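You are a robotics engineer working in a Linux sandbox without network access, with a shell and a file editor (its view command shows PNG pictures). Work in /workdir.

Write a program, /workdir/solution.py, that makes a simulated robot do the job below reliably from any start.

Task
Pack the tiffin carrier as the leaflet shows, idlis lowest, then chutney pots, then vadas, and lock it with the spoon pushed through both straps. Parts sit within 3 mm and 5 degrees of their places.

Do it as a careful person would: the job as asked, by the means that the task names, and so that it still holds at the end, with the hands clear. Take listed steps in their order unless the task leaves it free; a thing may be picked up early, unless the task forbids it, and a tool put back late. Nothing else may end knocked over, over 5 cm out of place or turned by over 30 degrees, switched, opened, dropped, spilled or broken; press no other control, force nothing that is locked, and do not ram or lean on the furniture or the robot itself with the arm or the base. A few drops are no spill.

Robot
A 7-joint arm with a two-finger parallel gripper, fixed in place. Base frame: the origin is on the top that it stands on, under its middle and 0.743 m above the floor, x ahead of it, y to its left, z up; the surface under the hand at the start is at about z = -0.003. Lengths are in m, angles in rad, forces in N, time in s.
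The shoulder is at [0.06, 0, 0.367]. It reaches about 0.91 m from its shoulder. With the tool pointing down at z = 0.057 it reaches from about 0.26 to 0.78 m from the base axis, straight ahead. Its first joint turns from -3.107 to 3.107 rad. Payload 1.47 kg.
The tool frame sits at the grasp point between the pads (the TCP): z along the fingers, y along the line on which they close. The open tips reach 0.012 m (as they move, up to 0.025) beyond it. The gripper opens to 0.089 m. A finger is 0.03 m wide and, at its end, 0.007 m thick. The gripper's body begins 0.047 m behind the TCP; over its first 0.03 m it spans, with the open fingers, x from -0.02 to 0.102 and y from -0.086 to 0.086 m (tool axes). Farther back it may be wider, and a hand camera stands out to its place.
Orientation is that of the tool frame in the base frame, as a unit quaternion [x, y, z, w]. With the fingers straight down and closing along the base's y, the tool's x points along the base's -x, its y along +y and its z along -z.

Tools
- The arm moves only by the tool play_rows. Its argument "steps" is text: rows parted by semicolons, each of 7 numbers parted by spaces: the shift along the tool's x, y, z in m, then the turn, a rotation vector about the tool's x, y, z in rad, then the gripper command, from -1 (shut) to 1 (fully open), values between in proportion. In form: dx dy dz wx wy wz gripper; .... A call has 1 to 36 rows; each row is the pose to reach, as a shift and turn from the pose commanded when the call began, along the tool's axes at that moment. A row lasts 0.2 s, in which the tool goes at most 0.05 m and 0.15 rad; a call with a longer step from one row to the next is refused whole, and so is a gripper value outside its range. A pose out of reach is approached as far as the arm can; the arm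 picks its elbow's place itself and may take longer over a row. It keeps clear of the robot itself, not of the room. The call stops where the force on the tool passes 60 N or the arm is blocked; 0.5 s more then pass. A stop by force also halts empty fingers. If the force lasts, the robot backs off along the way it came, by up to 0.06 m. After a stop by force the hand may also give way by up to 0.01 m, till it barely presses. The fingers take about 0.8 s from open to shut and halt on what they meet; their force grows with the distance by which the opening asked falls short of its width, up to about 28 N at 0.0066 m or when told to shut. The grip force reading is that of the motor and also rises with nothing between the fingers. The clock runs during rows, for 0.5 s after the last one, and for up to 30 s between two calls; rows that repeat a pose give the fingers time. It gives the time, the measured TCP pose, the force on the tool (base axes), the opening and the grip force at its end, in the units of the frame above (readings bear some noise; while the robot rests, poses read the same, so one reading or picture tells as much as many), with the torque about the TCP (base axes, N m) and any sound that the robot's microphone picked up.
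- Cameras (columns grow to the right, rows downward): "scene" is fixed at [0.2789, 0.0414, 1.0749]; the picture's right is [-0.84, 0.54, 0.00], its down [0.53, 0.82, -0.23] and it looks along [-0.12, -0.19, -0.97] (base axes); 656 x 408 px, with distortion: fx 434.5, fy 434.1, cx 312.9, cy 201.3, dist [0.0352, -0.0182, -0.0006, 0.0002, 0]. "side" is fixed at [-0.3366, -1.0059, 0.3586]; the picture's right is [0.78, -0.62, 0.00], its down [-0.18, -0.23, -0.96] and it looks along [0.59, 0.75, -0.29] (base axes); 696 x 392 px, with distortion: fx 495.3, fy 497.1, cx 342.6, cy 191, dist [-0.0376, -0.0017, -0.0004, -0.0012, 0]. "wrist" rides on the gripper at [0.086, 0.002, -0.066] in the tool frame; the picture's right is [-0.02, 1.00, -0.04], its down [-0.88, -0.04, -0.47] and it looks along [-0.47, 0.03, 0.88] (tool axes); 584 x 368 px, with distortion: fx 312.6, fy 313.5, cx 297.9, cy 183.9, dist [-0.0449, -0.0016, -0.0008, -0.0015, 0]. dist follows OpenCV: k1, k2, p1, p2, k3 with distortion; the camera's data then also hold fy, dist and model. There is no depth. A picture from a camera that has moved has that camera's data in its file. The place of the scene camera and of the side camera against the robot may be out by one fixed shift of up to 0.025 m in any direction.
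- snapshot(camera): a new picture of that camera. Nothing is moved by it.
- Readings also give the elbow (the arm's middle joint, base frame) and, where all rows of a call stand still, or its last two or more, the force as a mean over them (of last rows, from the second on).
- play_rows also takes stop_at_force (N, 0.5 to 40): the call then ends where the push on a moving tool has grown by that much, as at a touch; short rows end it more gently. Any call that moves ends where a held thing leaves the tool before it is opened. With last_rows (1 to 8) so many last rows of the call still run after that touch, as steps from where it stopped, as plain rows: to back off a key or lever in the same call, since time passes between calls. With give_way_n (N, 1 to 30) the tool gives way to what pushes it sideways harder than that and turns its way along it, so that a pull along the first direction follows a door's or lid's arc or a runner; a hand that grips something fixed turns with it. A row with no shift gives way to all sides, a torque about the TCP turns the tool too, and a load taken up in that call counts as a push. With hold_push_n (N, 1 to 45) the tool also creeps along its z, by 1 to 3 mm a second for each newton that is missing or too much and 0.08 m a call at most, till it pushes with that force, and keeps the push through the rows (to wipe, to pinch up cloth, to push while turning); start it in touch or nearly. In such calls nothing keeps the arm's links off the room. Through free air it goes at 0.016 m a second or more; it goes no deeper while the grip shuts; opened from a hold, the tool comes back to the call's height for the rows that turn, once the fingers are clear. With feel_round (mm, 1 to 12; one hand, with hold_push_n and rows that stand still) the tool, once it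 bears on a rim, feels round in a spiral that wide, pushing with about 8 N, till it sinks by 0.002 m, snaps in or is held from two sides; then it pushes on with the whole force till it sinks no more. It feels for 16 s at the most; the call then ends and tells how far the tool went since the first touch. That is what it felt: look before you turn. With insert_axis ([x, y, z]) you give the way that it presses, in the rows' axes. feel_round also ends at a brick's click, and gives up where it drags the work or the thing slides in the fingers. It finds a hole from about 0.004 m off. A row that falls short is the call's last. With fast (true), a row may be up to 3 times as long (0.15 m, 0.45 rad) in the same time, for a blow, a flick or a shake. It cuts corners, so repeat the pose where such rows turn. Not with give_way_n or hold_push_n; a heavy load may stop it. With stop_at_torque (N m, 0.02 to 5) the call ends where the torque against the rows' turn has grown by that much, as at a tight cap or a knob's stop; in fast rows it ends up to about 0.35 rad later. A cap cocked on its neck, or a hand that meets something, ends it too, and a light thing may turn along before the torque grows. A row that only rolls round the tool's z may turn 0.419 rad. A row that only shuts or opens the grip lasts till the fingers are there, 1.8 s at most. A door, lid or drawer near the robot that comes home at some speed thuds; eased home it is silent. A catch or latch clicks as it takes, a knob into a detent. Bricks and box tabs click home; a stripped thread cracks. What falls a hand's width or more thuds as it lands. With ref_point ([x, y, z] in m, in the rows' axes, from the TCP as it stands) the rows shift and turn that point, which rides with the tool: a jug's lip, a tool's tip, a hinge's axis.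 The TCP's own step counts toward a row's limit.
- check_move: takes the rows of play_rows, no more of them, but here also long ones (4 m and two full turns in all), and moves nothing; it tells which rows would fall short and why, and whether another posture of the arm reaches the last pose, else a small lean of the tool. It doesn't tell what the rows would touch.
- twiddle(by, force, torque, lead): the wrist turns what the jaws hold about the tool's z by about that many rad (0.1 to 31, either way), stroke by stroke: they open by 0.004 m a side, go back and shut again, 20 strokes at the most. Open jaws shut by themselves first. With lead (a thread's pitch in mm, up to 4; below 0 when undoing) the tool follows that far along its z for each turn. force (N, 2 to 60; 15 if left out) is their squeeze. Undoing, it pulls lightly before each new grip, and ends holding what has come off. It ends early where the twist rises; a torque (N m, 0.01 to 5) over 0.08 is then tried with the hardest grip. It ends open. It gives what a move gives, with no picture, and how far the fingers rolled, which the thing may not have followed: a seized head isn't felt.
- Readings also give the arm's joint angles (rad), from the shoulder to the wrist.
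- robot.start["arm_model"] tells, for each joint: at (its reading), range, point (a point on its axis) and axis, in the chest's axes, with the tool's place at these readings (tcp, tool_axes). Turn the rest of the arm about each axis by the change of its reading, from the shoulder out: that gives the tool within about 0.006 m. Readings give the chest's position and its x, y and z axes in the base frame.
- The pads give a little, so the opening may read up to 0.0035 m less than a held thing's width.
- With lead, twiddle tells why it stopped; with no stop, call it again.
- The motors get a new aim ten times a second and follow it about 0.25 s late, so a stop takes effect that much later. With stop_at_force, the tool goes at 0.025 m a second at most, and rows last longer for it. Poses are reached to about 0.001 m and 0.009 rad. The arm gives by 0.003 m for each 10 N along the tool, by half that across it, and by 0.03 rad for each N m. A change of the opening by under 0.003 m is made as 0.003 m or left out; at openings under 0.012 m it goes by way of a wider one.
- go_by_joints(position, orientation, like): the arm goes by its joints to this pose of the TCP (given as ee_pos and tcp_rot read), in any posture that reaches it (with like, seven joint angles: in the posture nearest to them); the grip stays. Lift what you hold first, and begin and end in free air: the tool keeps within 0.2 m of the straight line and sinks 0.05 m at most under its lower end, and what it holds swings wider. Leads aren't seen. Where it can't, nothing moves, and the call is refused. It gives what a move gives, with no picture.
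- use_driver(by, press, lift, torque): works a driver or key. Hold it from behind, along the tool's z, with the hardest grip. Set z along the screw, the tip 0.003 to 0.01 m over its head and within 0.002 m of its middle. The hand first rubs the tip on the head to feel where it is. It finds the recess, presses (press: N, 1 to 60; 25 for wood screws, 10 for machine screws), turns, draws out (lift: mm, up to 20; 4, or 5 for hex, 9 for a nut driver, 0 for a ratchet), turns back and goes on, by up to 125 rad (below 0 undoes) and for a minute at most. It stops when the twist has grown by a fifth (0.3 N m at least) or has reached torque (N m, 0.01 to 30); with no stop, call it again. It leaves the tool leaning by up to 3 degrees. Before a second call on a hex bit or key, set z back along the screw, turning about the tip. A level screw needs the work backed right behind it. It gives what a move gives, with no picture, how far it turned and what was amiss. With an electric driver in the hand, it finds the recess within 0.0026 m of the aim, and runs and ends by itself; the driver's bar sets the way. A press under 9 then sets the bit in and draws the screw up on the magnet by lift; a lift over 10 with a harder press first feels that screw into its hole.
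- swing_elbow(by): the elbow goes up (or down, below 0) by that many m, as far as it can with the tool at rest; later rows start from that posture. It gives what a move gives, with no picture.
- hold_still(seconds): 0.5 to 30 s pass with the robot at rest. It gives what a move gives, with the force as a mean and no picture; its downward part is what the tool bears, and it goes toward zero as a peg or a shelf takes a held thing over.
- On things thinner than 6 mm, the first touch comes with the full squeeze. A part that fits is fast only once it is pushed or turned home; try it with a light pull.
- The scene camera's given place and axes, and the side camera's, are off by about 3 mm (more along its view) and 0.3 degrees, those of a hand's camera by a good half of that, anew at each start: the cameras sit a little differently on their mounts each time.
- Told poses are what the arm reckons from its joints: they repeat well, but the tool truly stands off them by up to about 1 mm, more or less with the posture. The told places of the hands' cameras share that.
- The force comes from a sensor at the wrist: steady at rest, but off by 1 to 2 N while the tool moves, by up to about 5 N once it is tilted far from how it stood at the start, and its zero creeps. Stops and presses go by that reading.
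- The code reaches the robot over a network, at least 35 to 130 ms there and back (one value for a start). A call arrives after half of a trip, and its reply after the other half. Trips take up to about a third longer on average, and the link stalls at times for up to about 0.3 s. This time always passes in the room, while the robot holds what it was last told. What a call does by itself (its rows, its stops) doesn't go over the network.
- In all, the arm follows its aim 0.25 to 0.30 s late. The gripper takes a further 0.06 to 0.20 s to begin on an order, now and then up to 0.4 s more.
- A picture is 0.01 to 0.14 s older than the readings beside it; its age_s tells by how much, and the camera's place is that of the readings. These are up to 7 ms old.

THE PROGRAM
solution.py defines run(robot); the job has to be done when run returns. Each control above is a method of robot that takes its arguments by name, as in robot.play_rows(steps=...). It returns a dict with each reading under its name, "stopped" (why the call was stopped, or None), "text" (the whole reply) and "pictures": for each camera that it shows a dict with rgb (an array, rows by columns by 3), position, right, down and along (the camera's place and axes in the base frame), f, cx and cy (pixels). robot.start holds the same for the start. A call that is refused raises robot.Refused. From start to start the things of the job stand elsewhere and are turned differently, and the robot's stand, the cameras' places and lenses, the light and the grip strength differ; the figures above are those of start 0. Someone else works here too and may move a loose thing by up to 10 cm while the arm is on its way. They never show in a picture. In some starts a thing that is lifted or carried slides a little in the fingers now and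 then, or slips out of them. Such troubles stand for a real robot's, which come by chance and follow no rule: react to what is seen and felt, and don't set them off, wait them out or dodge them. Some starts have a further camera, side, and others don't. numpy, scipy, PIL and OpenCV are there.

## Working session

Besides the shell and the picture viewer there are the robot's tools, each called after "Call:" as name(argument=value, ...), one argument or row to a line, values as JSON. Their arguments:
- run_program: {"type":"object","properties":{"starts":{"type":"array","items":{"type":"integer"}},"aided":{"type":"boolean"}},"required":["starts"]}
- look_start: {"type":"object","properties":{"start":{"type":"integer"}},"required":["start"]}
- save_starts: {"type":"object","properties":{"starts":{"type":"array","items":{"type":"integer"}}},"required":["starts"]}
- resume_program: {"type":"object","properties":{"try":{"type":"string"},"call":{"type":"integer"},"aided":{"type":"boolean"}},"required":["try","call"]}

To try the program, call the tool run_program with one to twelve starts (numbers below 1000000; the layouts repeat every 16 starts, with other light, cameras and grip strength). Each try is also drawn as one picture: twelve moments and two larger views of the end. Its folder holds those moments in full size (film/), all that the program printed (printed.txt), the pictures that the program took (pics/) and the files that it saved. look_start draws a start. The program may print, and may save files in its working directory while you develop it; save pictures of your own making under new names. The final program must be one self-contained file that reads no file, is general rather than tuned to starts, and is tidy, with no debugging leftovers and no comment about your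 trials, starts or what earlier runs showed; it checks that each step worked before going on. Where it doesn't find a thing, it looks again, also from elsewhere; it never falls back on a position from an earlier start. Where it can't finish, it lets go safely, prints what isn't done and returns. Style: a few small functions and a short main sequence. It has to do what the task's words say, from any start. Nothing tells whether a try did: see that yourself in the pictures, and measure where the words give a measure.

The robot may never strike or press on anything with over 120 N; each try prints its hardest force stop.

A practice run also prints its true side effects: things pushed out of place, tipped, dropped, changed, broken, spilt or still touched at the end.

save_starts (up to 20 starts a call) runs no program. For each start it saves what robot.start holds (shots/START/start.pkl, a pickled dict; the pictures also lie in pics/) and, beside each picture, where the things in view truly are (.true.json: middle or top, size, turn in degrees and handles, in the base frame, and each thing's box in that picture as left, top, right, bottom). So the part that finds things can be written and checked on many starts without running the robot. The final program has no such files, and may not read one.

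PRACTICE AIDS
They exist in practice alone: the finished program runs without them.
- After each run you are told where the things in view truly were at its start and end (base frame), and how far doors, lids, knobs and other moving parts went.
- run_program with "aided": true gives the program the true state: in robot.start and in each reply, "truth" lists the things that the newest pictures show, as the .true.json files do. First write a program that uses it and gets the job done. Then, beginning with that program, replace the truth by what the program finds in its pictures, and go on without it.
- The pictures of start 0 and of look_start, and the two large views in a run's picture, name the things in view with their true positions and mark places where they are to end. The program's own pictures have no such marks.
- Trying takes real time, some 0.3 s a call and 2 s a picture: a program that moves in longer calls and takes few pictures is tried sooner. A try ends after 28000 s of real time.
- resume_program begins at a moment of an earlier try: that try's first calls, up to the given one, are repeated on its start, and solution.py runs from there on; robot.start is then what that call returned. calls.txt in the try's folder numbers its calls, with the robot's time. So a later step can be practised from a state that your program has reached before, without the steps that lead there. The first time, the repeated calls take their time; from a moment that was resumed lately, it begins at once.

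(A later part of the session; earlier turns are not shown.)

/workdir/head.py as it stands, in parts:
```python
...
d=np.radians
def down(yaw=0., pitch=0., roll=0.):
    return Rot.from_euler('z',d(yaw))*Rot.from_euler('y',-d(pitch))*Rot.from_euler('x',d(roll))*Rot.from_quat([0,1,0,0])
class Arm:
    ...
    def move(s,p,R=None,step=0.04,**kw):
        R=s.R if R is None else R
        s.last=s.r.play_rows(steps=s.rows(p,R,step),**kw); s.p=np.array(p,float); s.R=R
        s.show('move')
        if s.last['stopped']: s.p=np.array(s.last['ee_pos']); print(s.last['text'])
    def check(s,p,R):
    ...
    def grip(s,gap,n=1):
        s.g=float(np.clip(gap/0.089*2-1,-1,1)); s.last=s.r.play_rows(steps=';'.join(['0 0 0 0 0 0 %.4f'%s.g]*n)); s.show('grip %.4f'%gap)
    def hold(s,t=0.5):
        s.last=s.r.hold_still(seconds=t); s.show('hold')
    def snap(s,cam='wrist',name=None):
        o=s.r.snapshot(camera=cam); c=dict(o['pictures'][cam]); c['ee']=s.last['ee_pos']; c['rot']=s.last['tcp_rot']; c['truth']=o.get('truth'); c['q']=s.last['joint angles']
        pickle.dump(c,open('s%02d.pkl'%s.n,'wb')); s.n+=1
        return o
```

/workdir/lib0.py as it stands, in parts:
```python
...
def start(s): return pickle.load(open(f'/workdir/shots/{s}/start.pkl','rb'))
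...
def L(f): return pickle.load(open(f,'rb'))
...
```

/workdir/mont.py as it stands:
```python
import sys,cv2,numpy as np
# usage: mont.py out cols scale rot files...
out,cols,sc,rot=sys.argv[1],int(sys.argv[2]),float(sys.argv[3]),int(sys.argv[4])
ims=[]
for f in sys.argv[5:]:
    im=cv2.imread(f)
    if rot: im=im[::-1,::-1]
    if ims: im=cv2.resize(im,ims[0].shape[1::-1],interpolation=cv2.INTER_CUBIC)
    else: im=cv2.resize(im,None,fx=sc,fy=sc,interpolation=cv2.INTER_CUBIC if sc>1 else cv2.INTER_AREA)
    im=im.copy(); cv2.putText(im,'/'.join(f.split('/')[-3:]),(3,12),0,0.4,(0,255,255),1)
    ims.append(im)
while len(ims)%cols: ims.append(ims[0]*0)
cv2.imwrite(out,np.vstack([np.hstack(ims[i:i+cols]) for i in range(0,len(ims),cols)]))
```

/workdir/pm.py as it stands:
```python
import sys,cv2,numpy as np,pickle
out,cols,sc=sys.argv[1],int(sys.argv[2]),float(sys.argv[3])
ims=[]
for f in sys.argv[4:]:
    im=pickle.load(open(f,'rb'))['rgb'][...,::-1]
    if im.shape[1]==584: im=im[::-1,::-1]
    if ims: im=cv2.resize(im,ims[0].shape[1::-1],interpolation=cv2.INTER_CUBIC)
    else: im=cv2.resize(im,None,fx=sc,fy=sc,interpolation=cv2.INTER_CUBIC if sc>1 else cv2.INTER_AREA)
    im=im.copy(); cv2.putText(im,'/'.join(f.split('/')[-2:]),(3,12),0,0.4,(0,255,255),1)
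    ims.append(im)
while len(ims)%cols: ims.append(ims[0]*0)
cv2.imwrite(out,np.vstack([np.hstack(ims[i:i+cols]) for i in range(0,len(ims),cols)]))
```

View /workdir/v/a.png

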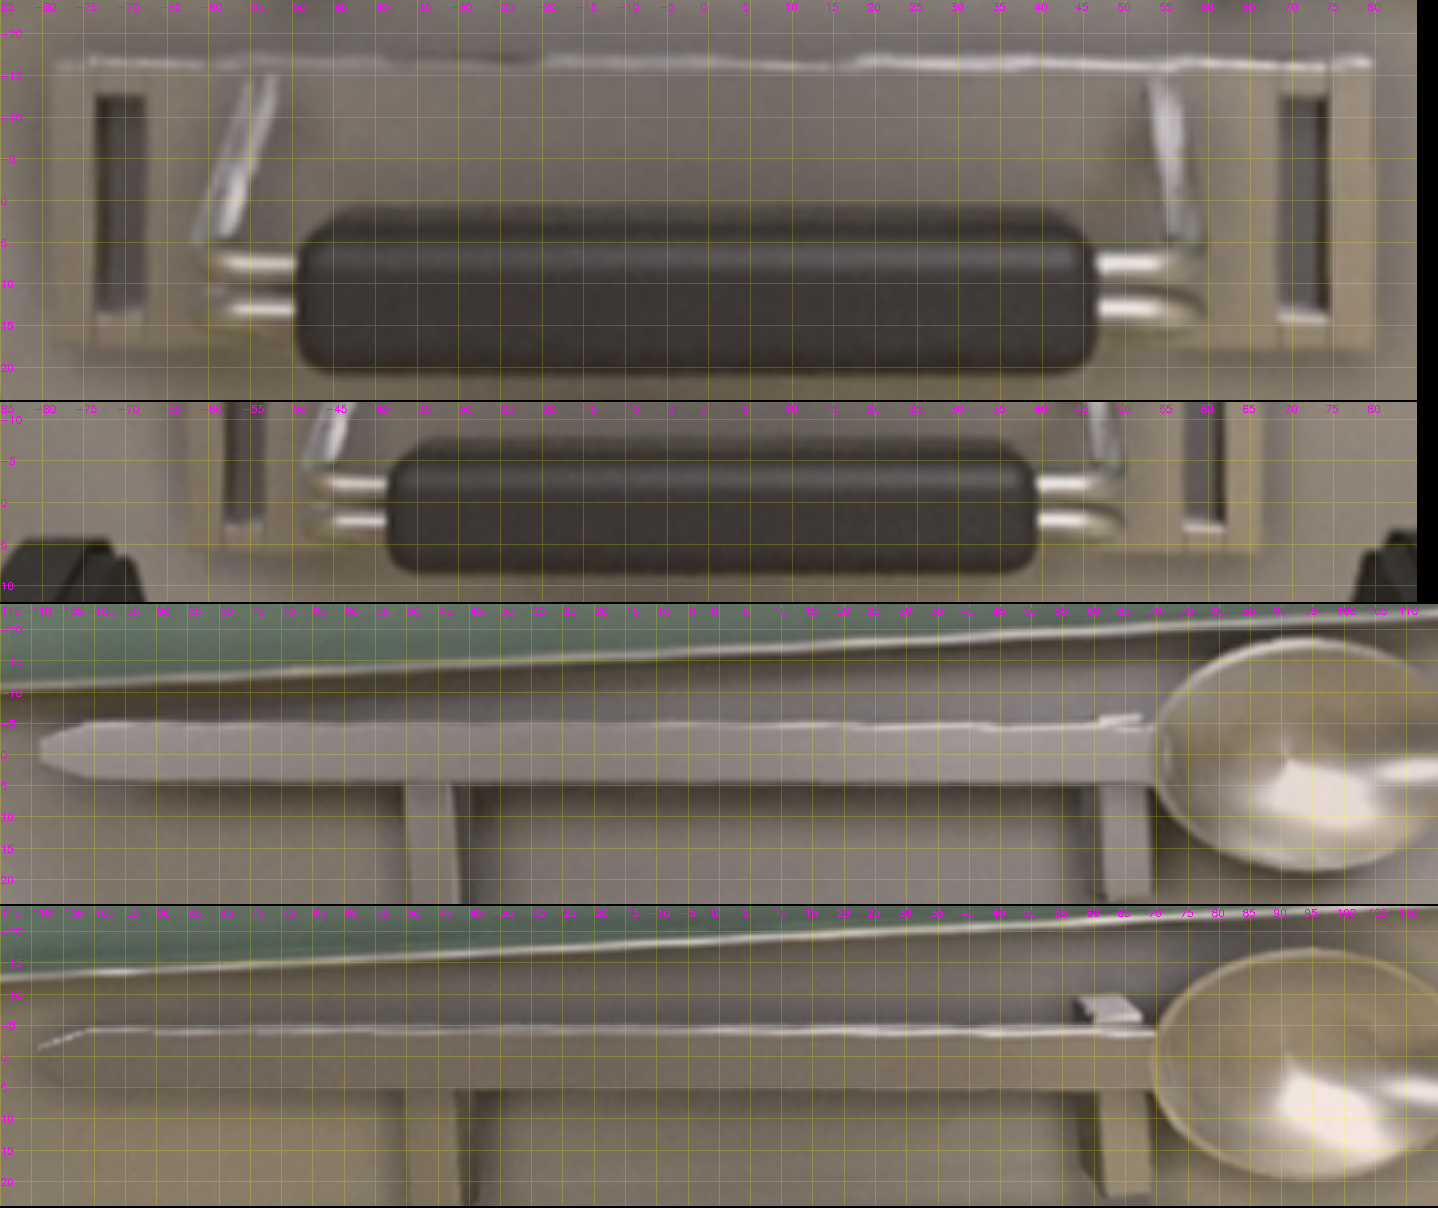

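```bash
cd /workdir; cat >> head.py <<'EOF'
def tr(o,*names):
    print('   truth',[(t['name'],t['centre'],t['yaw'],t['tilt'],t['foot_top_z']) for t in o['truth'] if any(n==t['name'].split()[-1] for n in names)])
EOF
sed -i "s/if s.last\['stopped'\]: s.p=np.array(s.last\['ee_pos'\]); print(s.last\['text'\])/if s.last['stopped']: s.p=np.array(s.last['ee_pos'])/" head.py
cat head.py > solution.py; cat >> solution.py <<'EOF'
def run(robot):
    a=Arm(robot)
    a.move([0.33,-0.36,0.30],down(-12,25))
    a.move([0.47,-0.335,0.26],down(-12,33)); a.hold(); a.snap()
    a.move([0.44,-0.10,0.22],down(-12,33))
    a.move([0.475,-0.115,0.16],down(-12,30)); a.hold(); a.snap()
    a.move([0.425,-0.32,0.16],down(-12,30)); a.hold(); a.snap()
    a.move([0.385,-0.42,0.075],down(-12,22)); a.hold(); a.snap()
    a.move([0.349,-0.362,0.10],down(-12,0)); a.grip(0.06)
    a.move([0.349,-0.362,0.0225],step=0.02)
    for g in (0.05,0.0465,0.043): a.grip(g,3)
    a.move([0.349,-0.362,0.035],step=0.01); a.hold(); tr(a.snap(),'idli')
    a.move([0.349,-0.362,0.0225],step=0.01); a.grip(0.055)
    a.move([0.349,-0.362,0.10]); a.move([0.176,-0.411,0.10],down(-113,0)); a.move([0.176,-0.411,0.027],step=0.02,stop_at_force=5)
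    for g in (0.048,0.0445,0.041): a.grip(g,3)
    a.move(a.p+[0,0,.012],step=0.01); a.hold(); tr(a.snap(),'idli')
    a.move(a.p-[0,0,.012],step=0.01); a.grip(0.06)
    a.move(a.p+[0,0,.07]); a.move([0.242,-0.453,0.10]);  a.move([0.242,-0.453,0.026],step=0.02)
    for g in (0.053,0.0495,0.046): a.grip(g,3)
    a.move(a.p+[0,0,.012],step=0.01); a.hold(); tr(a.snap(),'vada')
    a.move(a.p-[0,0,.012],step=0.01); a.grip(0.06)
    a.move(a.p+[0,0,.07]); a.move([0.299,-0.531,0.10]);  a.move([0.299,-0.531,0.03],step=0.02)
    for g in (0.0505,0.047): a.grip(g,3)
    a.move(a.p+[0,0,.012],step=0.01); a.hold(); tr(a.snap(),'pot')
    a.move(a.p-[0,0,.012],step=0.01); a.grip(0.06)
    a.move(a.p+[0,0,.09]); a.grip(0.044)
    u=np.array([np.cos(d(64)),np.sin(d(64)),0]); b=np.array([.034,-.473,0])+0.0945*u
    a.move(b+[0,0,.12],down(-116,0)); a.hold(); a.snap()
    a.move(b+[0,0,.05]); a.move(b+[0,0,.031],step=0.005,stop_at_force=4)
    a.grip(0,2); a.hold(); a.snap()
    a.move(a.p+[0,0,.03],step=0.01); a.hold(); o=a.snap(); print([t['name'] for t in o['truth']]); a.snap('side'); a.hold(10); a.snap(); a.snap('side')
    a.move(a.p-[0,0,.03],step=0.005,stop_at_force=4); a.grip(0.044)
    a.move(a.p+[0,0,.1])
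EOF
```

```text
(no output)
```

Call:
run_program(
  starts=[0],
  aided=true,
)

```text
start 0: the program ran to its end; ended at 98 s after 77 calls; force stops 0; side effects: none; picture: runs/005_start0/film.png
truly, at the start (base frame, m): tiffin frame middle [0.207, -0.243, 0.09], turned 92.0 degrees; tiffin tin middle [0.211, -0.036, 0.025], turned 81.0 degrees; tiffin tin middle [0.359, -0.068, 0.025], turned 123.0 degrees; tiffin tin middle [0.236, 0.112, 0.025], turned 77.0 degrees; tiffin lid middle [0.391, 0.086, 0.016], turned -177.0 degrees; idli middle [0.349, -0.362, 0.007], turned 166.0 degrees; idli middle [0.176, -0.411, 0.012], turned -160.0 degrees; idli middle [0.126, -0.527, 0.012], turned -76.0 degrees; idli middle [0.274, -0.607, 0.012], turned -150.0 degrees; chutney pot middle [0.299, -0.531, 0.017], turned -64.0 degrees; chutney pot middle [0.236, -0.675, 0.017], turned -174.0 degrees; chutney pot middle [0.17, -0.63, 0.017], turned -138.0 degrees; vada middle [0.242, -0.453, 0.012], turned 174.0 degrees; vada middle [0.215, -0.548, 0.012], turned 16.0 degrees; vada middle [0.104, -0.608, 0.012], turned 32.0 degrees; tiffin handle middle [0.084, -0.494, 0.027], turned 67.0 degrees
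truly, at the end (base frame, m): tiffin frame middle [0.197, -0.226, 0.09], turned 84.0 degrees; tiffin tin middle [0.211, -0.036, 0.025], turned 81.0 degrees; tiffin tin middle [0.359, -0.068, 0.025], turned 123.0 degrees; tiffin tin middle [0.236, 0.112, 0.025], turned 77.0 degrees; tiffin lid middle [0.391, 0.086, 0.016], turned -177.0 degrees; idli middle [0.349, -0.361, 0.007], turned 166.0 degrees; idli middle [0.175, -0.411, 0.012], turned -160.0 degrees; idli middle [0.126, -0.527, 0.012], turned -76.0 degrees; idli middle [0.274, -0.607, 0.012], turned -150.0 degrees; chutney pot middle [0.293, -0.529, 0.017], turned -65.0 degrees; chutney pot middle [0.236, -0.675, 0.017], turned -174.0 degrees; chutney pot middle [0.17, -0.63, 0.017], turned -138.0 degrees; vada middle [0.242, -0.453, 0.012], turned 174.0 degrees; vada middle [0.215, -0.548, 0.012], turned 16.0 degrees; vada middle [0.104, -0.608, 0.012], turned 32.0 degrees; tiffin handle middle [0.084, -0.494, 0.027], turned 67.0 degrees
0.01] gap 0.06 0.0 None {'mean force': [0.15, -0.11, 0.07]}
move t 69.2 cmd [ 0.299 -0.531  0.12 ] err [-4.8  7.8 17.4] [-0.7  -1.02 -0.1 ] F [0.2, 0.1, -0.2] [-0.02, 0.02, 0.0] gap 0.06 0.2 None {}
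grip 0.0440 t 70.3 cmd [ 0.299 -0.531  0.12 ] err [-5.1  7.4 17.8] [-0.7  -1.01 -0.26] F [0.0, -0.1, -0.1] [0.03, 0.0, 0.0] gap 0.0444 0.2 None {'mean force': [0.17, 0.01, 0.03]}
move t 73.2 cmd [ 0.0754 -0.3881  0.12  ] err [-4.8  6.9 12.1] [-0.92 -1.12 -0.24] F [0.3, 0.1, 0.0] [-0.02, 0.04, -0.02] gap 0.0441 0.2 None {}
hold t 74.2 cmd [ 0.0754 -0.3881  0.12  ] err [-4.9  6.7 12.2] [-0.98 -1.02 -0.24] F [0.3, -0.2, 0.1] [0.03, 0.04, -0.01] gap 0.0441 0.0 None {'mean force': [0.23, -0.05, 0.1]}
move t 75.5 cmd [ 0.0754 -0.3881  0.05  ] err [-3.9  6.4 11.7] [-0.92 -1.12 -0.24] F [0.3, 0.1, -0.2] [-0.02, 0.05, -0.01] gap 0.0441 0.0 None {}
move t 77.6 cmd [ 0.0754 -0.3881  0.031 ] err [-4.   6.6 11.5] [-0.98 -1.02 -0.24] F [0.3, -0.2, 0.1] [0.03, 0.04, -0.02] gap 0.0441 0.1 None {}
grip 0.0000 t 79.2 cmd [ 0.0754 -0.3881  0.031 ] err [-4.   6.9 11.9] [-0.98 -1.02 -0.24] F [0.1, -0.2, 0.1] [0.02, 0.03, 0.0] gap 0.0 23.0 None {'mean force': [0.22, -0.14, 0.07]}
hold t 80.3 cmd [ 0.0754 -0.3881  0.031 ] err [-4.   6.9 11.9] [-0.98 -1.02 -0.24] F [0.3, -0.1, 0.1] [0.03, 0.04, 0.0] gap 0.0 23.1 None {'mean force': [0.17, -0.19, 0.08]}
move t 81.5 cmd [ 0.0754 -0.3881  0.061 ] err [-4.3  7.8 11.8] [-0.98 -1.02 -0.24] F [0.1, 0.1, -0.2] [-0.01, 0.01, -0.01] gap 0.0 22.2 None {}
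hold t 82.6 cmd [ 0.0754 -0.3881  0.061 ] err [-4.2  7.8 12. ] [-0.98 -1.02 -0.24] F [0.2, 0.0, 0.1] [0.0, 0.03, 0.0] gap 0.0 22.7 None {'mean force': [0.18, -0.09, 0.02]}
['tiffin frame', 'tiffin tin', 'tiffin tin', 'tiffin tin', 'tiffin lid', 'idli', 'idli', 'idli', 'idli', 'chutney pot', 'chutney pot', 'chutney pot', 'vada', 'vada', 'vada', 'tiffin handle']
hold t 93.3 cmd [ 0.0754 -0.3881  0.061 ] err [-4.3  7.8 12. ] [-0.98 -1.02 -0.24] F [0.1, -0.1, -0.1] [0.02, 0.01, 0.0] gap 0.0 22.3 None {'mean force': [0.14, -0.08, 0.01]}
move t 95.2 cmd [ 0.0754 -0.3881  0.031 ] err [-3.8  7.1 11.5] [-0.98 -1.02 -0.24] F [0.1, -0.2, 0.0] [0.01, 0.03, -0.01] gap 0.0 22.7 None {}
grip 0.0440 t 96.6 cmd [ 0.0754 -0.3881  0.031 ] err [-3.8  7.3 11.5] [-0.92 -1.12 -0.24] F [0.0, 0.0, -0.1] [0.01, -0.01, -0.01] gap 0.0444 0.1 None {'mean force': [0.07, -0.03, 0.13]}
move t 97.8 cmd [ 0.0754 -0.3881  0.131 ] err [-5.7  8.6 12.3] [-1.08 -1.08 -0.24] F [0.4, -0.4, 0.0] [0.07, 0.07, 0.0] gap 0.0444 0.0 None {}
```

```bash
cd /workdir; sed -n '10,55p' runs/005_start0/printed.txt | sed "s/{'mean force': /m/; s/'idli', //g; s/  */ /g" | cut -c1-260
```

```text
hold t 15.7 cmd [ 0.385 -0.42 0.075] err [0.8 1.2 0.7] [-0.16 -0.02 0.15] F [0.2, 0.2, 0.0] [-0.02, 0.04, -0.03] gap 0.0887 0.1 None m[0.28, 0.02, 0.11]}
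move t 17.0 cmd [ 0.349 -0.362 0.1 ] err [-0.2 0.6 0.2] [-0.14 -0.22 0.07] F [0.5, -0.1, 0.3] [0.01, 0.1, 0.0] gap 0.0887 0.1 None {}
grip 0.0600 t 19.1 cmd [ 0.349 -0.362 0.1 ] err [-0.1 0.9 -0.1] [-0.13 -0.1 0.07] F [0.3, 0.1, 0.0] [-0.01, 0.05, 0.0] gap 0.06 0.1 None m[0.43, 0.12, -0.04]}
move t 20.5 cmd [ 0.349 -0.362 0.0225] err [0. 0.8 0.3] [-0.13 -0.1 0.07] F [0.2, 0.3, 0.0] [-0.04, 0.04, -0.01] gap 0.06 0.0 None {}
grip 0.0500 t 21.9 cmd [ 0.349 -0.362 0.0225] err [-0.1 0.9 0.3] [-0.13 -0.1 0.07] F [0.2, 0.2, 0.0] [-0.02, 0.04, -0.01] gap 0.0499 0.1 None m[0.17, 0.17, 0.07]}
grip 0.0465 t 23.1 cmd [ 0.349 -0.362 0.0225] err [-0.1 0.9 0.2] [-0.13 -0.1 0.07] F [0.1, 0.2, 0.2] [-0.02, 0.02, -0.01] gap 0.0461 0.0 None m[0.16, 0.15, 0.07]}
grip 0.0430 t 24.3 cmd [ 0.349 -0.362 0.0225] err [-0.1 0.9 0.3] [-0.13 -0.1 0.07] F [0.1, 0.1, 0.2] [0.0, 0.03, -0.01] gap 0.0444 2.2 None m[0.1, 0.19, 0.33]}
move t 25.3 cmd [ 0.349 -0.362 0.035] err [-0.4 -0.1 0.5] [-0.13 -0.1 0.07] F [0.5, -0.1, -0.1] [0.02, 0.07, -0.01] gap 0.0444 2.1 None {}
hold t 26.4 cmd [ 0.349 -0.362 0.035] err [-0.4 0.1 0.2] [-0.13 -0.1 0.07] F [0.4, -0.3, 0.0] [0.04, 0.06, -0.01] gap 0.0444 2.2 None m[0.29, -0.17, -0.13]}
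 truth [([0.349, -0.362, 0.02], 166.0, 0, [0.009, 0.03]), ([0.176, -0.411, 0.012], -160.0, 0, [0.001, 0.022]), ([0.126, -0.527, 0.012], -76.0, 0, [0.001, 0.022]), ([0.274, -0.607, 0.012], -150.0, 0, [0.001, 0.022])]
move t 27.4 cmd [ 0.349 -0.362 0.0225] err [-0.2 0.3 0.2] [-0.01 -0.11 0.07] F [0.4, -0.1, 0.3] [0.02, 0.05, -0.01] gap 0.0444 2.4 None {}
grip 0.0550 t 28.4 cmd [ 0.349 -0.362 0.0225] err [-0.3 0.3 0.1] [-0.01 -0.11 0.07] F [0.2, 0.1, -0.1] [0.0, 0.04, -0.01] gap 0.0548 0.1 None m[0.36, 0.1, 0.06]}
move t 29.4 cmd [ 0.349 -0.362 0.1 ] err [-0.1 0.6 0.3] [-0.13 -0.1 0.07] F [0.3, 0.0, 0.4] [-0.01, 0.06, -0.01] gap 0.0548 0.0 None {}
move t 32.6 cmd [ 0.176 -0.411 0.1 ] err [-0.3 0. 0.1] [-0.25 -0.03 -0.26] F [0.5, 0.0, 0.4] [0.01, 0.09, -0.01] gap 0.0548 0.0 None {}
move t 36.1 cmd [ 0.176 -0.411 0.027] err [0. 0.7 0.5] [-0.16 0.03 -0. ] F [-0.2, 0.1, 0.1] [-0.01, -0.02, -0.01] gap 0.0548 0.1 None {}
grip 0.0480 t 37.5 cmd [ 0.176 -0.411 0.027] err [-0.1 0.7 0.5] [-0.16 0.03 -0. ] F [0.1, 0.1, 0.1] [-0.01, 0.02, -0.01] gap 0.0481 0.0 None m[0.17, 0.06, 0.06]}
grip 0.0445 t 38.7 cmd [ 0.176 -0.411 0.027] err [-0.1 0.7 0.4] [-0.16 0.03 -0. ] F [0.3, -0.1, 0.0] [0.02, 0.05, -0.01] gap 0.0447 0.2 None m[0.17, 0.04, 0.06]}
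grip 0.0410 t 39.9 cmd [ 0.176 -0.411 0.027] err [-0.1 0.7 0.7] [-0.16 0.03 -0. ] F [0.1, -0.1, 0.3] [0.01, 0.02, -0.01] gap 0.0435 7.6 None m[0.15, 0.08, 0.41]}
move t 40.9 cmd [ 0.176 -0.411 0.039] err [ 0. 0.6 -0.3] [-0.16 0.03 -0. ] F [0.1, 0.2, -0.4] [-0.03, 0.02, -0.01] gap 0.0435 6.9 None {}
hold t 42.0 cmd [ 0.176 -0.411 0.039] err [-0.2 0.5 0.2] [-0.16 0.03 -0. ] F [0.2, 0.1, -0.5] [0.0, 0.04, -0.01] gap 0.0435 6.8 None m[0.18, 0.16, -0.34]}
 truth [([0.349, -0.361, 0.007], 166.0, 0, [-0.003, 0.018]), ([0.175, -0.411, 0.023], -160.0, 0, [0.013, 0.034]), ([0.126, -0.527, 0.012], -76.0, 0, [0.001, 0.022]), ([0.274, -0.607, 0.012], -150.0, 0, [0.001, 0.022])]
move t 43.0 cmd [ 0.176 -0.411 0.027] err [0.2 0.2 0.6] [-0.16 0.03 -0. ] F [0.4, 0.3, 0.4] [-0.02, 0.03, 0.0] gap 0.0435 7.5 None {}
grip 0.0600 t 44.2 cmd [ 0.176 -0.411 0.027] err [-0.5 0.7 0.6] [-0.16 0.03 -0. ] F [0.3, 0.2, 0.1] [-0.04, 0.04, 0.0] gap 0.0597 0.0 None m[0.34, 0.21, 0.1]}
move t 45.2 cmd [ 0.176 -0.411 0.097] err [-0.2 0.3 0.2] [-0.16 0.03 -0.1 ] F [-0.4, -0.1, -0.1] [0.0, -0.05, -0.01] gap 0.0597 0.0 None {}
move t 46.2 cmd [ 0.242 -0.453 0.1 ] err [-0.5 0.1 -0.1] [ 0.03 0.16 -0.1 ] F [0.2, -0.1, -0.2] [0.02, 0.03, -0.02] gap 0.0597 0.0 None {}
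move t 47.7 cmd [ 0.242 -0.453 0.026] err [ 0. 0.1 -0.2] [-0.16 0.03 -0. ] F [0.3, -0.2, -0.1] [0.03, 0.04, -0.02] gap 0.0597 0.1 None {}
grip 0.0530 t 49.1 cmd [ 0.242 -0.453 0.026] err [-0.2 0.1 -0.4] [-0.16 0.03 -0. ] F [0.3, -0.1, -0.2] [0.02, 0.05, -0.01] gap 0.0525 0.0 None m[0.34, -0.09, -0.08]}
grip 0.0495 t 51.2 cmd [ 0.242 -0.453 0.026] err [-0.2 0.1 0. ] [-0.16 0.03 -0. ] F [0.3, -0.1, 0.0] [0.01, 0.03, -0.01] gap 0.0508 3.3 stopped in row 3: the held thing left the tool; the commanded pose is now the measured one m[0.29, -0.04, 0.19], 'stopped in
grip 0.0460 t 52.6 cmd [ 0.242 -0.453 0.026] err [-0.1 0. 0.2] [-0.16 0.03 -0. ] F [0.5, -0.1, 0.7] [0.03, 0.07, -0.01] gap 0.0496 12.6 None m[0.32, -0.02, 0.5]}
move t 53.6 cmd [ 0.242 -0.453 0.038] err [-0.6 0.6 0. ] [-0.16 0.03 -0. ] F [0.5, 0.2, -0.6] [-0.03, 0.07, -0.02] gap 0.0496 12.3 None {}
hold t 54.7 cmd [ 0.242 -0.453 0.038] err [-0.4 0.5 -0.2] [-0.16 0.03 -0. ] F [0.4, 0.0, -0.4] [-0.01, 0.05, -0.02] gap 0.0496 12.0 None m[0.42, 0.06, -0.4]}
 truth [('vada', [0.241, -0.452, 0.023], 174.0, 0, [0.012, 0.034]), ('vada', [0.215, -0.548, 0.012], 16.0, 0, [0.001, 0.022]), ('vada', [0.104, -0.608, 0.012], 32.0, 0, [0.001, 0.022])]
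move t 55.7 cmd [ 0.242 -0.453 0.026] err [0.2 0.2 0.1] [-0.25 -0.03 -0. ] F [0.2, 0.1, 0.0] [-0.01, 0.05, -0.01] gap 0.0496 12.1 None {}
grip 0.0600 t 56.7 cmd [ 0.242 -0.453 0.026] err [0.3 0.2 0.1] [-0.25 -0.03 -0. ] F [0.2, 0.0, 0.3] [0.0, 0.04, -0.01] gap 0.06 0.0 None m[0.12, 0.1, 0.15]}
move t 57.7 cmd [ 0.242 -0.453 0.096] err [-0.3 0.9 0. ] [-0.25 -0.03 -0. ] F [0.2, -0.1, 0.1] [0.03, 0.04, -0.01] gap 0.06 0.0 None {}
move t 59.3 cmd [ 0.299 -0.531 0.1 ] err [-4.1 5.9 -0.2] [-0.45 -0.16 -0. ] F [-0.1, 0.2, 0.0] [-0.01, -0.02, -0.01] gap 0.06 0.0 None {'out of reach, approached as far as the arm can': 'row 3 (row 3: the arm is stretched; short by 0.007 m and 0.0 rad)'}
move t 61.0 cmd [ 0.299 -0.531 0.03 ] err [-4.6 6.4 17.3] [-0.8 -0.66 -0.26] F [0.4, 0.1, 0.0] [-0.02, 0.05, -0.02] gap 0.06 0.0 None {'out of reach, approached as far as the arm can': 'row 4 (row 4: the arm is stretched; short by 0.018 m and 0.0 rad)'}
grip 0.0505 t 62.4 cmd [ 0.299 -0.531 0.03 ] err [-4.5 6.2 17.4] [-0.8 -0.66 -0.26] F [0.5, 0.0, 0.4] [-0.02, 0.04, -0.02] gap 0.0508 0.1 None m[0.5, 0.0, 0.27]}
grip 0.0470 t 63.6 cmd [ 0.299 -0.531 0.03 ] err [-4.4 6.2 17.5] [-0.8 -0.66 -0.26] F [0.0, 0.4, 0.6] [-0.01, 0.02, -0.02] gap 0.0487 18.1 None m[0.31, 0.35, 0.5]}
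move t 64.7 cmd [ 0.299 -0.531 0.042] err [-4.8 6.7 17.6] [-0.57 -0.79 -0.16] F [0.5, 0.4, -0.7] [-0.05, 0.06, 0.01] gap 0.0487 18.4 None {}
hold t 65.7 cmd [ 0.299 -0.531 0.042] err [-4.4 6.7 17.3] [-0.61 -0.95 -0.26] F [0.2, 0.2, -1.0] [-0.04, 0.02, -0.01] gap 0.0487 18.2 None m[0.18, 0.2, -0.93]}
 truth [('chutney pot', [0.293, -0.529, 0.029], -65.0, 0, [0.013, 0.045]), ('chutney pot', [0.236, -0.675, 0.017], -174.0, 0, [0.001, 0.033]), ('chutney pot', [0.17, -0.63, 0.017], -138.0, 0, [0.001, 0.033])]
move t 66.8 cmd [ 0.299 -0.531 0.03 ] err [-3.6 6.8 17.9] [-0.7 -1.01 -0.26] F [0.0, 0.0, -0.5] [0.0, 0.0, -0.01] gap 0.0487 18.0 None {}
grip 0.0600 t 68.0 cmd [ 0.299 -0.531 0.03 ] err [-3.9 6.5 17.6] [-0.7 -1.01 -0.26] F [0.0, -0.3, 0.1] [0.04, 0.01, -0.01] gap 0.06 0.0 None m[0.15, -0.11, 0.07]}
move t 69.2 cmd [ 0.299 -0.531 0.12 ] err [-4.8 7.8 17.4] [-0.7 -1.02 -0.1 ] F [0.2, 0.1, -0.2] [-0.02, 0.02, 0.0] gap 0.06 0.2 None {}
grip 0.0440 t 70.3 cmd [ 0.299 -0.531 0.12 ] err [-5.1 7.4 17.8] [-0.7 -1.01 -0.26] F [0.0, -0.1, -0.1] [0.03, 0.0, 0.0] gap 0.0444 0.2 None m[0.17, 0.01, 0.03]}
```

```bash
cd /workdir; python3 mont.py v/a.png 4 0.55 0 runs/005_start0/film/0[2-9]*; python3 -c "
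from lib0 import *
for f in sorted(glob.glob('runs/005_start0/s??.pkl')):
    c=L(f); print(f[-7:],c['ee'],c['q'],[(t['centre'],t['yaw']) for t in c['truth'] if 'frame' in t['name']])
"; python3 pm.py v/b.png 2 1.2 runs/005_start0/s0[0-3].pkl
```

```text
s00.pkl [0.47, -0.3343, 0.2598] [-1.098, 0.072, 0.4, 2.34, 0.841, 0.321, 1.894] [([0.207, -0.243, 0.09], 92.0)]
s01.pkl [0.475, -0.1149, 0.1606] [-0.347, 0.188, 0.178, 2.354, 2.62, -0.093, 0.532] [([0.207, -0.243, 0.09], 92.0)]
s02.pkl [0.425, -0.3187, 0.1597] [-1.761, 0.712, 1.21, 2.145, 2.039, -0.415, 0.37] [([0.207, -0.243, 0.09], 92.0)]
s03.pkl [0.3858, -0.4188, 0.0757] [-1.707, 1.141, 1.094, 1.714, 1.979, -0.696, 0.005] [([0.207, -0.243, 0.09], 92.0)]
s04.pkl [0.3486, -0.3619, 0.0352] [-1.473, 1.176, 0.953, 1.67, 1.983, -0.963, 0.147] [([0.207, -0.243, 0.09], 92.0)]
s05.pkl [0.1758, -0.4105, 0.0392] [-1.677, 0.892, 0.588, 1.81, 2.381, -0.679, 1.33] [([0.197, -0.226, 0.09], 84.0)]
s06.pkl [0.2416, -0.4525, 0.0378] [-1.545, 1.082, 0.639, 1.466, 2.367, -0.853, 1.333] [([0.197, -0.226, 0.09], 84.0)]
s07.pkl [0.2946, -0.5243, 0.0593] [-1.346, 1.506, 0.96, 0.578, 2.138, -1.292, 1.11] [([0.197, -0.226, 0.09], 84.0)]
s08.pkl [0.0705, -0.3814, 0.1322] [-2.229, 0.651, 0.915, 2.065, 2.405, -0.768, 1.169] [([0.197, -0.226, 0.09], 84.0)]
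s09.pkl [0.0714, -0.3812, 0.0429] [-2.033, 0.792, 0.689, 2.066, 2.236, -0.588, 1.323] [([0.197, -0.226, 0.09], 84.0)]
s10.pkl [0.0712, -0.3803, 0.073] [-2.096, 0.735, 0.759, 2.077, 2.302, -0.642, 1.265] [([0.197, -0.226, 0.09], 84.0)]
s11.pkl [0.0712, -0.3803, 0.073] [-2.096, 0.735, 0.759, 2.077, 2.302, -0.642, 1.265] [([0.197, -0.226, 0.09], 84.0)]
s12.pkl [0.0711, -0.3803, 0.073] [-2.096, 0.735, 0.759, 2.077, 2.302, -0.642, 1.265] [([0.197, -0.226, 0.09], 84.0)]
s13.pkl [0.0711, -0.3803, 0.073] [-2.096, 0.735, 0.759, 2.077, 2.302, -0.642, 1.265] [([0.197, -0.226, 0.09], 84.0)]
```

View /workdir/v/a.png

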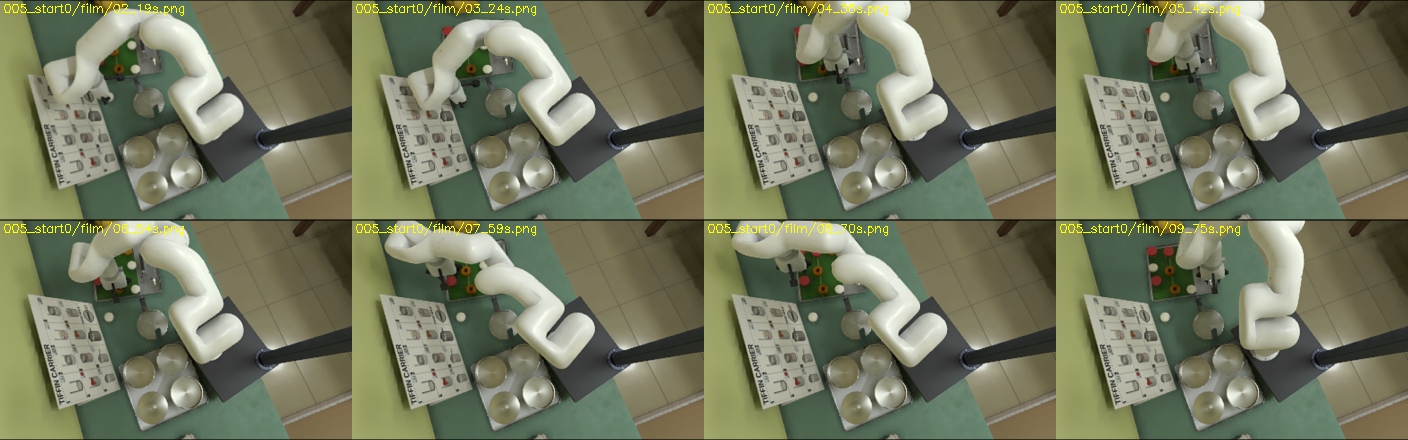

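View /workdir/v/b.png

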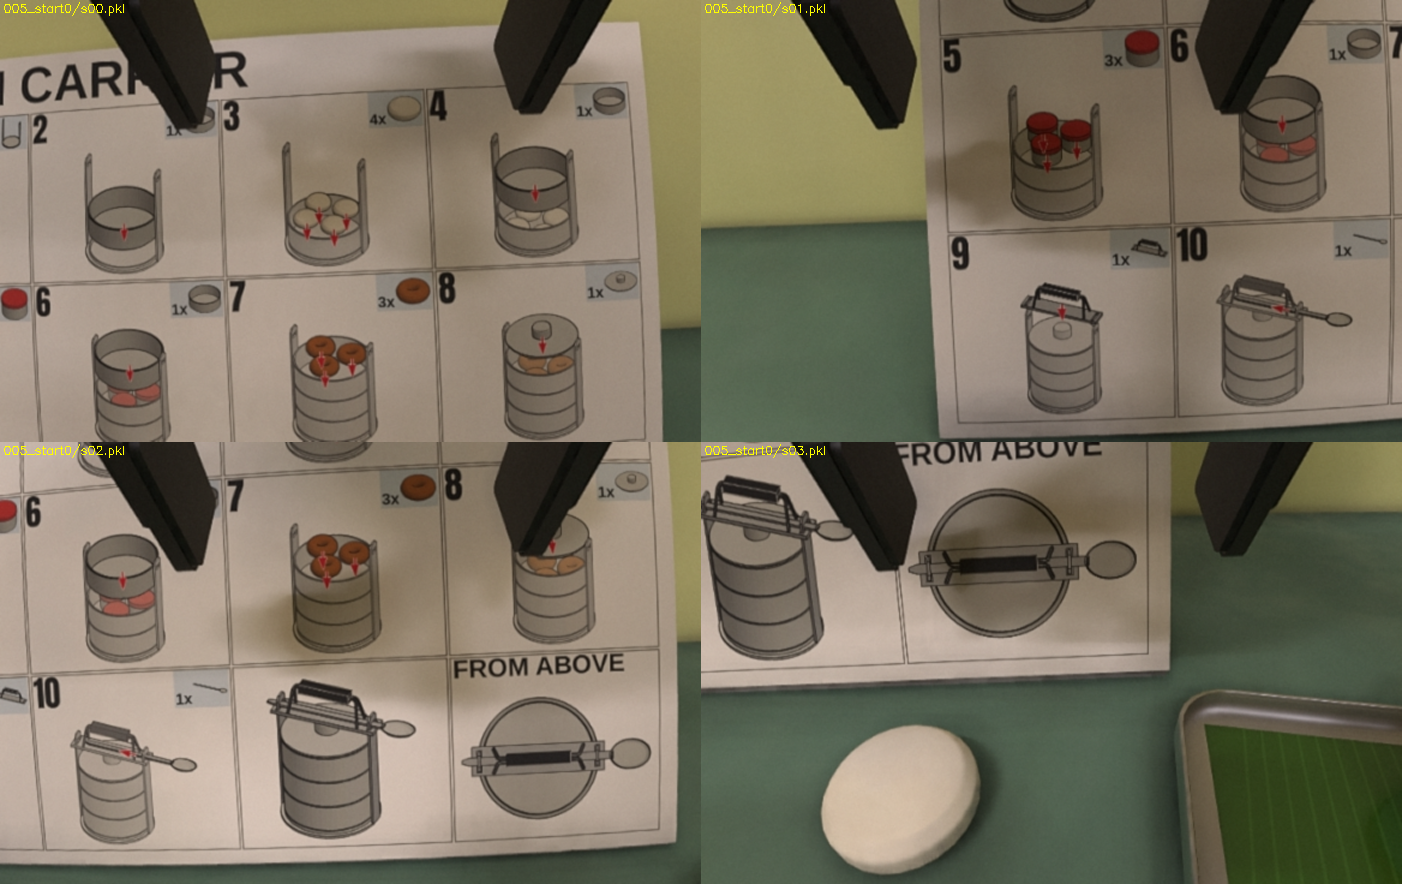

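```bash
cd /workdir; cat > head.py <<'EOF'
import numpy as np, pickle
from scipy.spatial.transform import Rotation as Rot
d=np.radians
Z=np.array([0,0,1.])
def unit(deg): return np.array([np.cos(d(deg)),np.sin(d(deg)),0])
def down(yaw=0., pitch=0., roll=0.):
    return Rot.from_euler('z',d(yaw))*Rot.from_euler('y',-d(pitch))*Rot.from_euler('x',d(roll))*Rot.from_quat([0,1,0,0])
def tipz(gap): return np.sqrt(0.055**2-(gap/2-0.009)**2)-0.0300
class Arm:
    def __init__(s,robot):
        s.r=robot; s.last=robot.start; s.g=1 if s.last['finger_force']<1 and s.last['finger_gap']>.085 else (-1 if s.last['finger_force']>15 else s.last['finger_gap']/.089*2-1); s.n=0; s.m=robot.start.get('arm_model'); s.chest=np.array(robot.start['chest position'])
    p=property(lambda s:np.array(s.last['ee_pos'])); R=property(lambda s:Rot.from_quat(s.last['tcp_rot']))
    def fk(s,q):
        R=np.eye(3); t=s.chest.copy(); A=[];P=[]
        for a,p,dq in zip(np.array(s.m['axis']),np.array(s.m['point']),q-s.m['at']):
            A.append(R@a); P.append(R@p+t); Ri=Rot.from_rotvec(a/np.linalg.norm(a)*dq).as_matrix(); t=t+R@(p-Ri@p); R=R@Ri
        return R@s.m['tcp']+t,R@np.array(s.m['tool_axes']).T,np.array(A),np.array(P)
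    def ik(s,p,R):
        R=R.as_matrix(); w=p-0.25*R[:,2]; az=np.arctan2(w[1],w[0]-.06)
        q=np.array([az,.4,0,1.9,0,.9,np.pi-(np.arctan2(-R[0,1],R[1,1])-az)%(2*np.pi)])
        for _ in range(30):
            t,M,A,P=s.fk(q); e=np.r_[p-t,Rot.from_matrix(R@M.T).as_rotvec()]
            if np.linalg.norm(e)<1e-4: break
            J=np.c_[np.cross(A,t-P),A].T; J[:,2]=0
            q=q+np.clip(J.T@np.linalg.solve(J@J.T+1e-4*np.eye(6),e),-.3,.3)
        q[6]=(q[6]+np.pi)%(2*np.pi)-np.pi
        return q,np.linalg.norm(e)
    def show(s,tag='',p=None,R=None):
        o=s.last
        print(tag,'t',o['time_s'],o['ee_pos'],*(['err',np.round((s.p-p)*1000,1),np.round(np.degrees((s.R*R.inv()).as_rotvec()),1)] if p is not None else []),'F',o.get('mean force',o['force']),'gap',o['finger_gap'],o['finger_force'],o['stopped'] or '',*[(k,v) for k,v in o.items() if not k.startswith('stopped') and k not in('mean force', 'text', 'time_s', 'ee_pos', 'tcp_rot', 'force', 'moment', 'finger_gap', 'finger_force', 'joint angles', 'elbow', "joints allow a turn about the tool's z of", 'chest position', 'chest axes', 'truth', 'pictures')])
    def rows(s,p,R,step,maxn=36,rest=0):
        dd=s.R.inv().apply(np.array(p)-s.p); w=(s.R.inv()*R).as_rotvec()
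        n=min(maxn-rest,max(1,int(np.ceil(max(np.linalg.norm(dd)/step,np.linalg.norm(w)/0.14)))))
        return ';'.join(' '.join('%.5f'%v for v in [*(dd*min(i,n)/n),*(w*min(i,n)/n),s.g]) for i in range(1,n+1+rest))
    def move(s,p,R=None,step=0.04,rest=0,**kw):
        R=s.R if R is None else R
        s.last=s.r.play_rows(steps=s.rows(p,R,step,rest=rest),**kw); s.show('move',p,R)
    def go(s,p,R):
        p=np.array(p,float); q,e=s.ik(p,R)
        s.last=s.r.go_by_joints(position=[float(v) for v in p],orientation=[float(v) for v in R.as_quat()],like=[float(v) for v in q]); s.show('go',p,R); print('   q',np.round(q,2),round(e,4),np.round(s.last['joint angles']-q,2))
    def check(s,p,R):
        o=s.r.check_move(steps=s.rows(p,R,0.04)); print('check',p,o.get('would fall short','ok'))
    def grip(s,gap,n=1):
        s.g=float(np.clip(gap/0.089*2-1,-1,1)); s.last=s.r.play_rows(steps=';'.join(['0 0 0 0 0 0 %.4f'%s.g]*n)); s.show('grip %.4f'%gap)
    def hold(s,t=0.5,show=False):
        s.last=s.r.hold_still(seconds=t)
        if show: s.show('hold')
    def snap(s,cam='wrist',name=None):
        o=s.r.snapshot(camera=cam); c=dict(o['pictures'][cam]); c['ee']=s.last['ee_pos']; c['rot']=s.last['tcp_rot']; c['truth']=o.get('truth'); c['q']=s.last['joint angles']; c['gap']=s.last['finger_gap']
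        pickle.dump(c,open('s%02d.pkl'%s.n,'wb')); s.n+=1
        return o
def tr(o,*names):
    print('   truth',[(t['centre'],t['yaw'],t['tilt'],t['foot_top_z']) for t in o['truth'] if any(n==t['name'].split()[-1] for n in names)])
EOF
cat head.py > solution.py; cat >> solution.py <<'EOF'
def run(robot):
    a=Arm(robot)
    a.grip(0.044)
    b=np.array([.034,-.473,0])+0.0945*unit(64)
    a.go(b+[0,0,.3],down(-116,0))
    a.move(b+[0,0,.12]); a.hold(); a.snap()
    a.move(b+[0,0,.05]); a.move(b+[0,0,.031],step=0.005,stop_at_force=4)
    a.grip(0,2); a.hold(); a.snap()
    a.move(a.p+[0,0,.03],step=0.01); a.hold(show=1); o=a.snap(); a.snap('side'); a.hold(10,show=1); a.snap(); a.snap('side')
    a.move(a.p-[0,0,.03],step=0.005,stop_at_force=4); a.grip(0.044)
    a.move(a.p+[0,0,.27])
    a.grip(0.02)
    c=np.array([.236,.112,0]); u=unit(45)
    a.go(c+.3*Z,down(135,0))
    for k,depth in enumerate((.006,.015,.025,.032,.040)):
        z=.050-depth+tipz(.02)
        a.move(c+z*Z+.02*u if k else c+.1*Z+.02*u); a.move(c+z*Z+.02*u); a.move(c+z*Z+.046*u,step=.004); print('depth',depth,(a.p-c)@u); tr(a.last,'tin')
    a.move(c+z*Z+.02*u); a.move(c+.3*Z+.02*u)
    f=np.array([.207,-.243,0]); u=unit(92)
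    a.go(f+.3*Z,down(92,0)); a.move(f-.03*u+.3*Z); a.move(f-.03*u+.16*Z)
    a.move(f-.03*u+.1*Z,step=.005,stop_at_force=3); tr(a.last,'frame')
    a.move(f-.03*u+.16*Z)
    R=down(92+25,0)
    for dist in (.045,.052,.059,.066):
        p=f+.0687*u-dist*unit(92+25)
        a.move(p+.15*Z,R); a.move(p+.04*Z,step=.005,stop_at_force=3); print('dist',dist,.184-a.p[2]); tr(a.last,'frame'); a.move(p+.15*Z)
EOF
```

```text
(no output)
```

Call:
run_program(
  starts=[0],
  aided=true,
)

```text
start 0: the program crashed; ended at 61 s after 40 calls; force stops 0; side effects: none; picture: runs/006_start0/film.png
truly, at the start (base frame, m): tiffin frame middle [0.207, -0.243, 0.09], turned 92.0 degrees; tiffin tin middle [0.211, -0.036, 0.025], turned 81.0 degrees; tiffin tin middle [0.359, -0.068, 0.025], turned 123.0 degrees; tiffin tin middle [0.236, 0.112, 0.025], turned 77.0 degrees; tiffin lid middle [0.391, 0.086, 0.016], turned -177.0 degrees; idli middle [0.349, -0.362, 0.007], turned 166.0 degrees; idli middle [0.176, -0.411, 0.012], turned -160.0 degrees; idli middle [0.126, -0.527, 0.012], turned -76.0 degrees; idli middle [0.274, -0.607, 0.012], turned -150.0 degrees; chutney pot middle [0.299, -0.531, 0.017], turned -64.0 degrees; chutney pot middle [0.236, -0.675, 0.017], turned -174.0 degrees; chutney pot middle [0.17, -0.63, 0.017], turned -138.0 degrees; vada middle [0.242, -0.453, 0.012], turned 174.0 degrees; vada middle [0.215, -0.548, 0.012], turned 16.0 degrees; vada middle [0.104, -0.608, 0.012], turned 32.0 degrees; tiffin handle middle [0.084, -0.494, 0.027], turned 67.0 degrees
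truly, at the end (base frame, m): tiffin frame middle [0.207, -0.243, 0.09], turned 92.0 degrees; tiffin tin middle [0.211, -0.036, 0.025], turned 81.0 degrees; tiffin tin middle [0.359, -0.068, 0.025], turned 123.0 degrees; tiffin tin middle [0.242, 0.118, 0.025], turned 78.0 degrees; tiffin lid middle [0.391, 0.086, 0.016], turned -177.0 degrees; idli middle [0.349, -0.362, 0.007], turned 166.0 degrees; idli middle [0.179, -0.415, 0.012], turned -160.0 degrees; idli middle [0.128, -0.53, 0.012], turned -77.0 degrees; idli middle [0.274, -0.612, 0.012], turned -150.0 degrees; chutney pot middle [0.3, -0.537, 0.017], turned -64.0 degrees; chutney pot middle [0.236, -0.68, 0.017], turned -175.0 degrees; chutney pot middle [0.17, -0.634, 0.017], turned -139.0 degrees; vada middle [0.245, -0.457, 0.012], turned 173.0 degrees; vada middle [0.217, -0.552, 0.012], turned 15.0 degrees; vada middle [0.105, -0.611, 0.012], turned 31.0 degrees; tiffin handle middle [0.086, -0.496, 0.027], turned 66.0 degrees
 err [ 0.1 -0.3 -0.2] [0. 0. 0.] F [0.4, -0.1, 0.0] gap 0.02 0.1 
depth 0.025 0.04582051942088829
   truth [([0.211, -0.036, 0.025], 81.0, 0, [0.001, 0.05]), ([0.359, -0.068, 0.025], 123.0, 0, [0.001, 0.05]), ([0.241, 0.118, 0.025], 78.0, 0, [0.001, 0.05])]
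move t 51.9 [0.2509, 0.1259, 0.0436] err [ 0.8 -0.2  0.6] [ 0.1 -0.  -0. ] F [0.4, 0.1, -0.1] gap 0.02 0.1 
move t 52.6 [0.2496, 0.1268, 0.0424] err [-0.5  0.7 -0.6] [-0.1  0.   0. ] F [0.4, 0.0, 0.2] gap 0.02 0.1 
move t 54.6 [0.2688, 0.1442, 0.0438] err [ 0.3 -0.3  0.8] [0. 0. 0.] F [0.0, -0.1, -0.1] gap 0.02 0.1 
depth 0.032 0.04596194077712558
   truth [([0.211, -0.036, 0.025], 81.0, 0, [0.001, 0.05]), ([0.359, -0.068, 0.025], 123.0, 0, [0.001, 0.05]), ([0.241, 0.118, 0.025], 78.0, 0, [0.001, 0.05])]
move t 55.4 [0.2509, 0.1262, 0.0348] err [ 0.8  0.1 -0.2] [0. 0. 0.] F [0.5, 0.3, 0.5] gap 0.02 0.0 
move t 56.2 [0.2487, 0.1261, 0.0345] err [-1.4 -0.  -0.5] [0. 0. 0.] F [0.4, -0.1, -0.1] gap 0.02 0.0 
move t 58.2 [0.2692, 0.1441, 0.035] err [ 0.7 -0.4  0. ] [0. 0. 0.] F [0.1, -0.3, 0.1] gap 0.02 0.0 
depth 0.04 0.04617407281148156
   truth [([0.211, -0.036, 0.025], 81.0, 0, [0.001, 0.05]), ([0.359, -0.068, 0.025], 123.0, 0, [0.001, 0.05]), ([0.242, 0.118, 0.025], 78.0, 0, [0.001, 0.05])]
move t 59.0 [0.2508, 0.1264, 0.0354] err [0.7 0.3 0.4] [ 0.1 -0.  -0. ] F [0.1, -0.1, 0.1] gap 0.02 0.0 
move t 61.0 [0.2488, 0.1264, 0.2996] err [-1.3  0.3 -0.4] [-0.  -0.1 -0. ] F [0.2, 0.0, 0.1] gap 0.02 0.1 
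Traceback (most recent call last):
  File "solution.py", line 73, in run
    a.go(f+.3*Z,down(92,0)); a.move(f-.03*u+.3*Z); a.move(f-.03*u+.16*Z)
    ~~~~^^^^^^^^^^^^^^^^^^^
  File "solution.py", line 40, in go
    s.last=s.r.go_by_joints(position=[float(v) for v in p],orientation=[float(v) for v in R.as_quat()],like=[float(v) for v in q]); s.show('go',p,R); print('   q',np.round(q,2),round(e,4),np.round(s.last['joint angles']-q,2))
           ~~~~~~~~~~~~~~~~^^^^^^^^^^^^^^^^^^^^^^^^^^^^^^^^^^^^^^^^^^^^^^^^^^^^^^^^^^^^^^^^^^^^^^^^^^^^^^^^^^^^^^^^^^^^^^^^^^^^^^^
Refused: it found no way there; nothing moved
```

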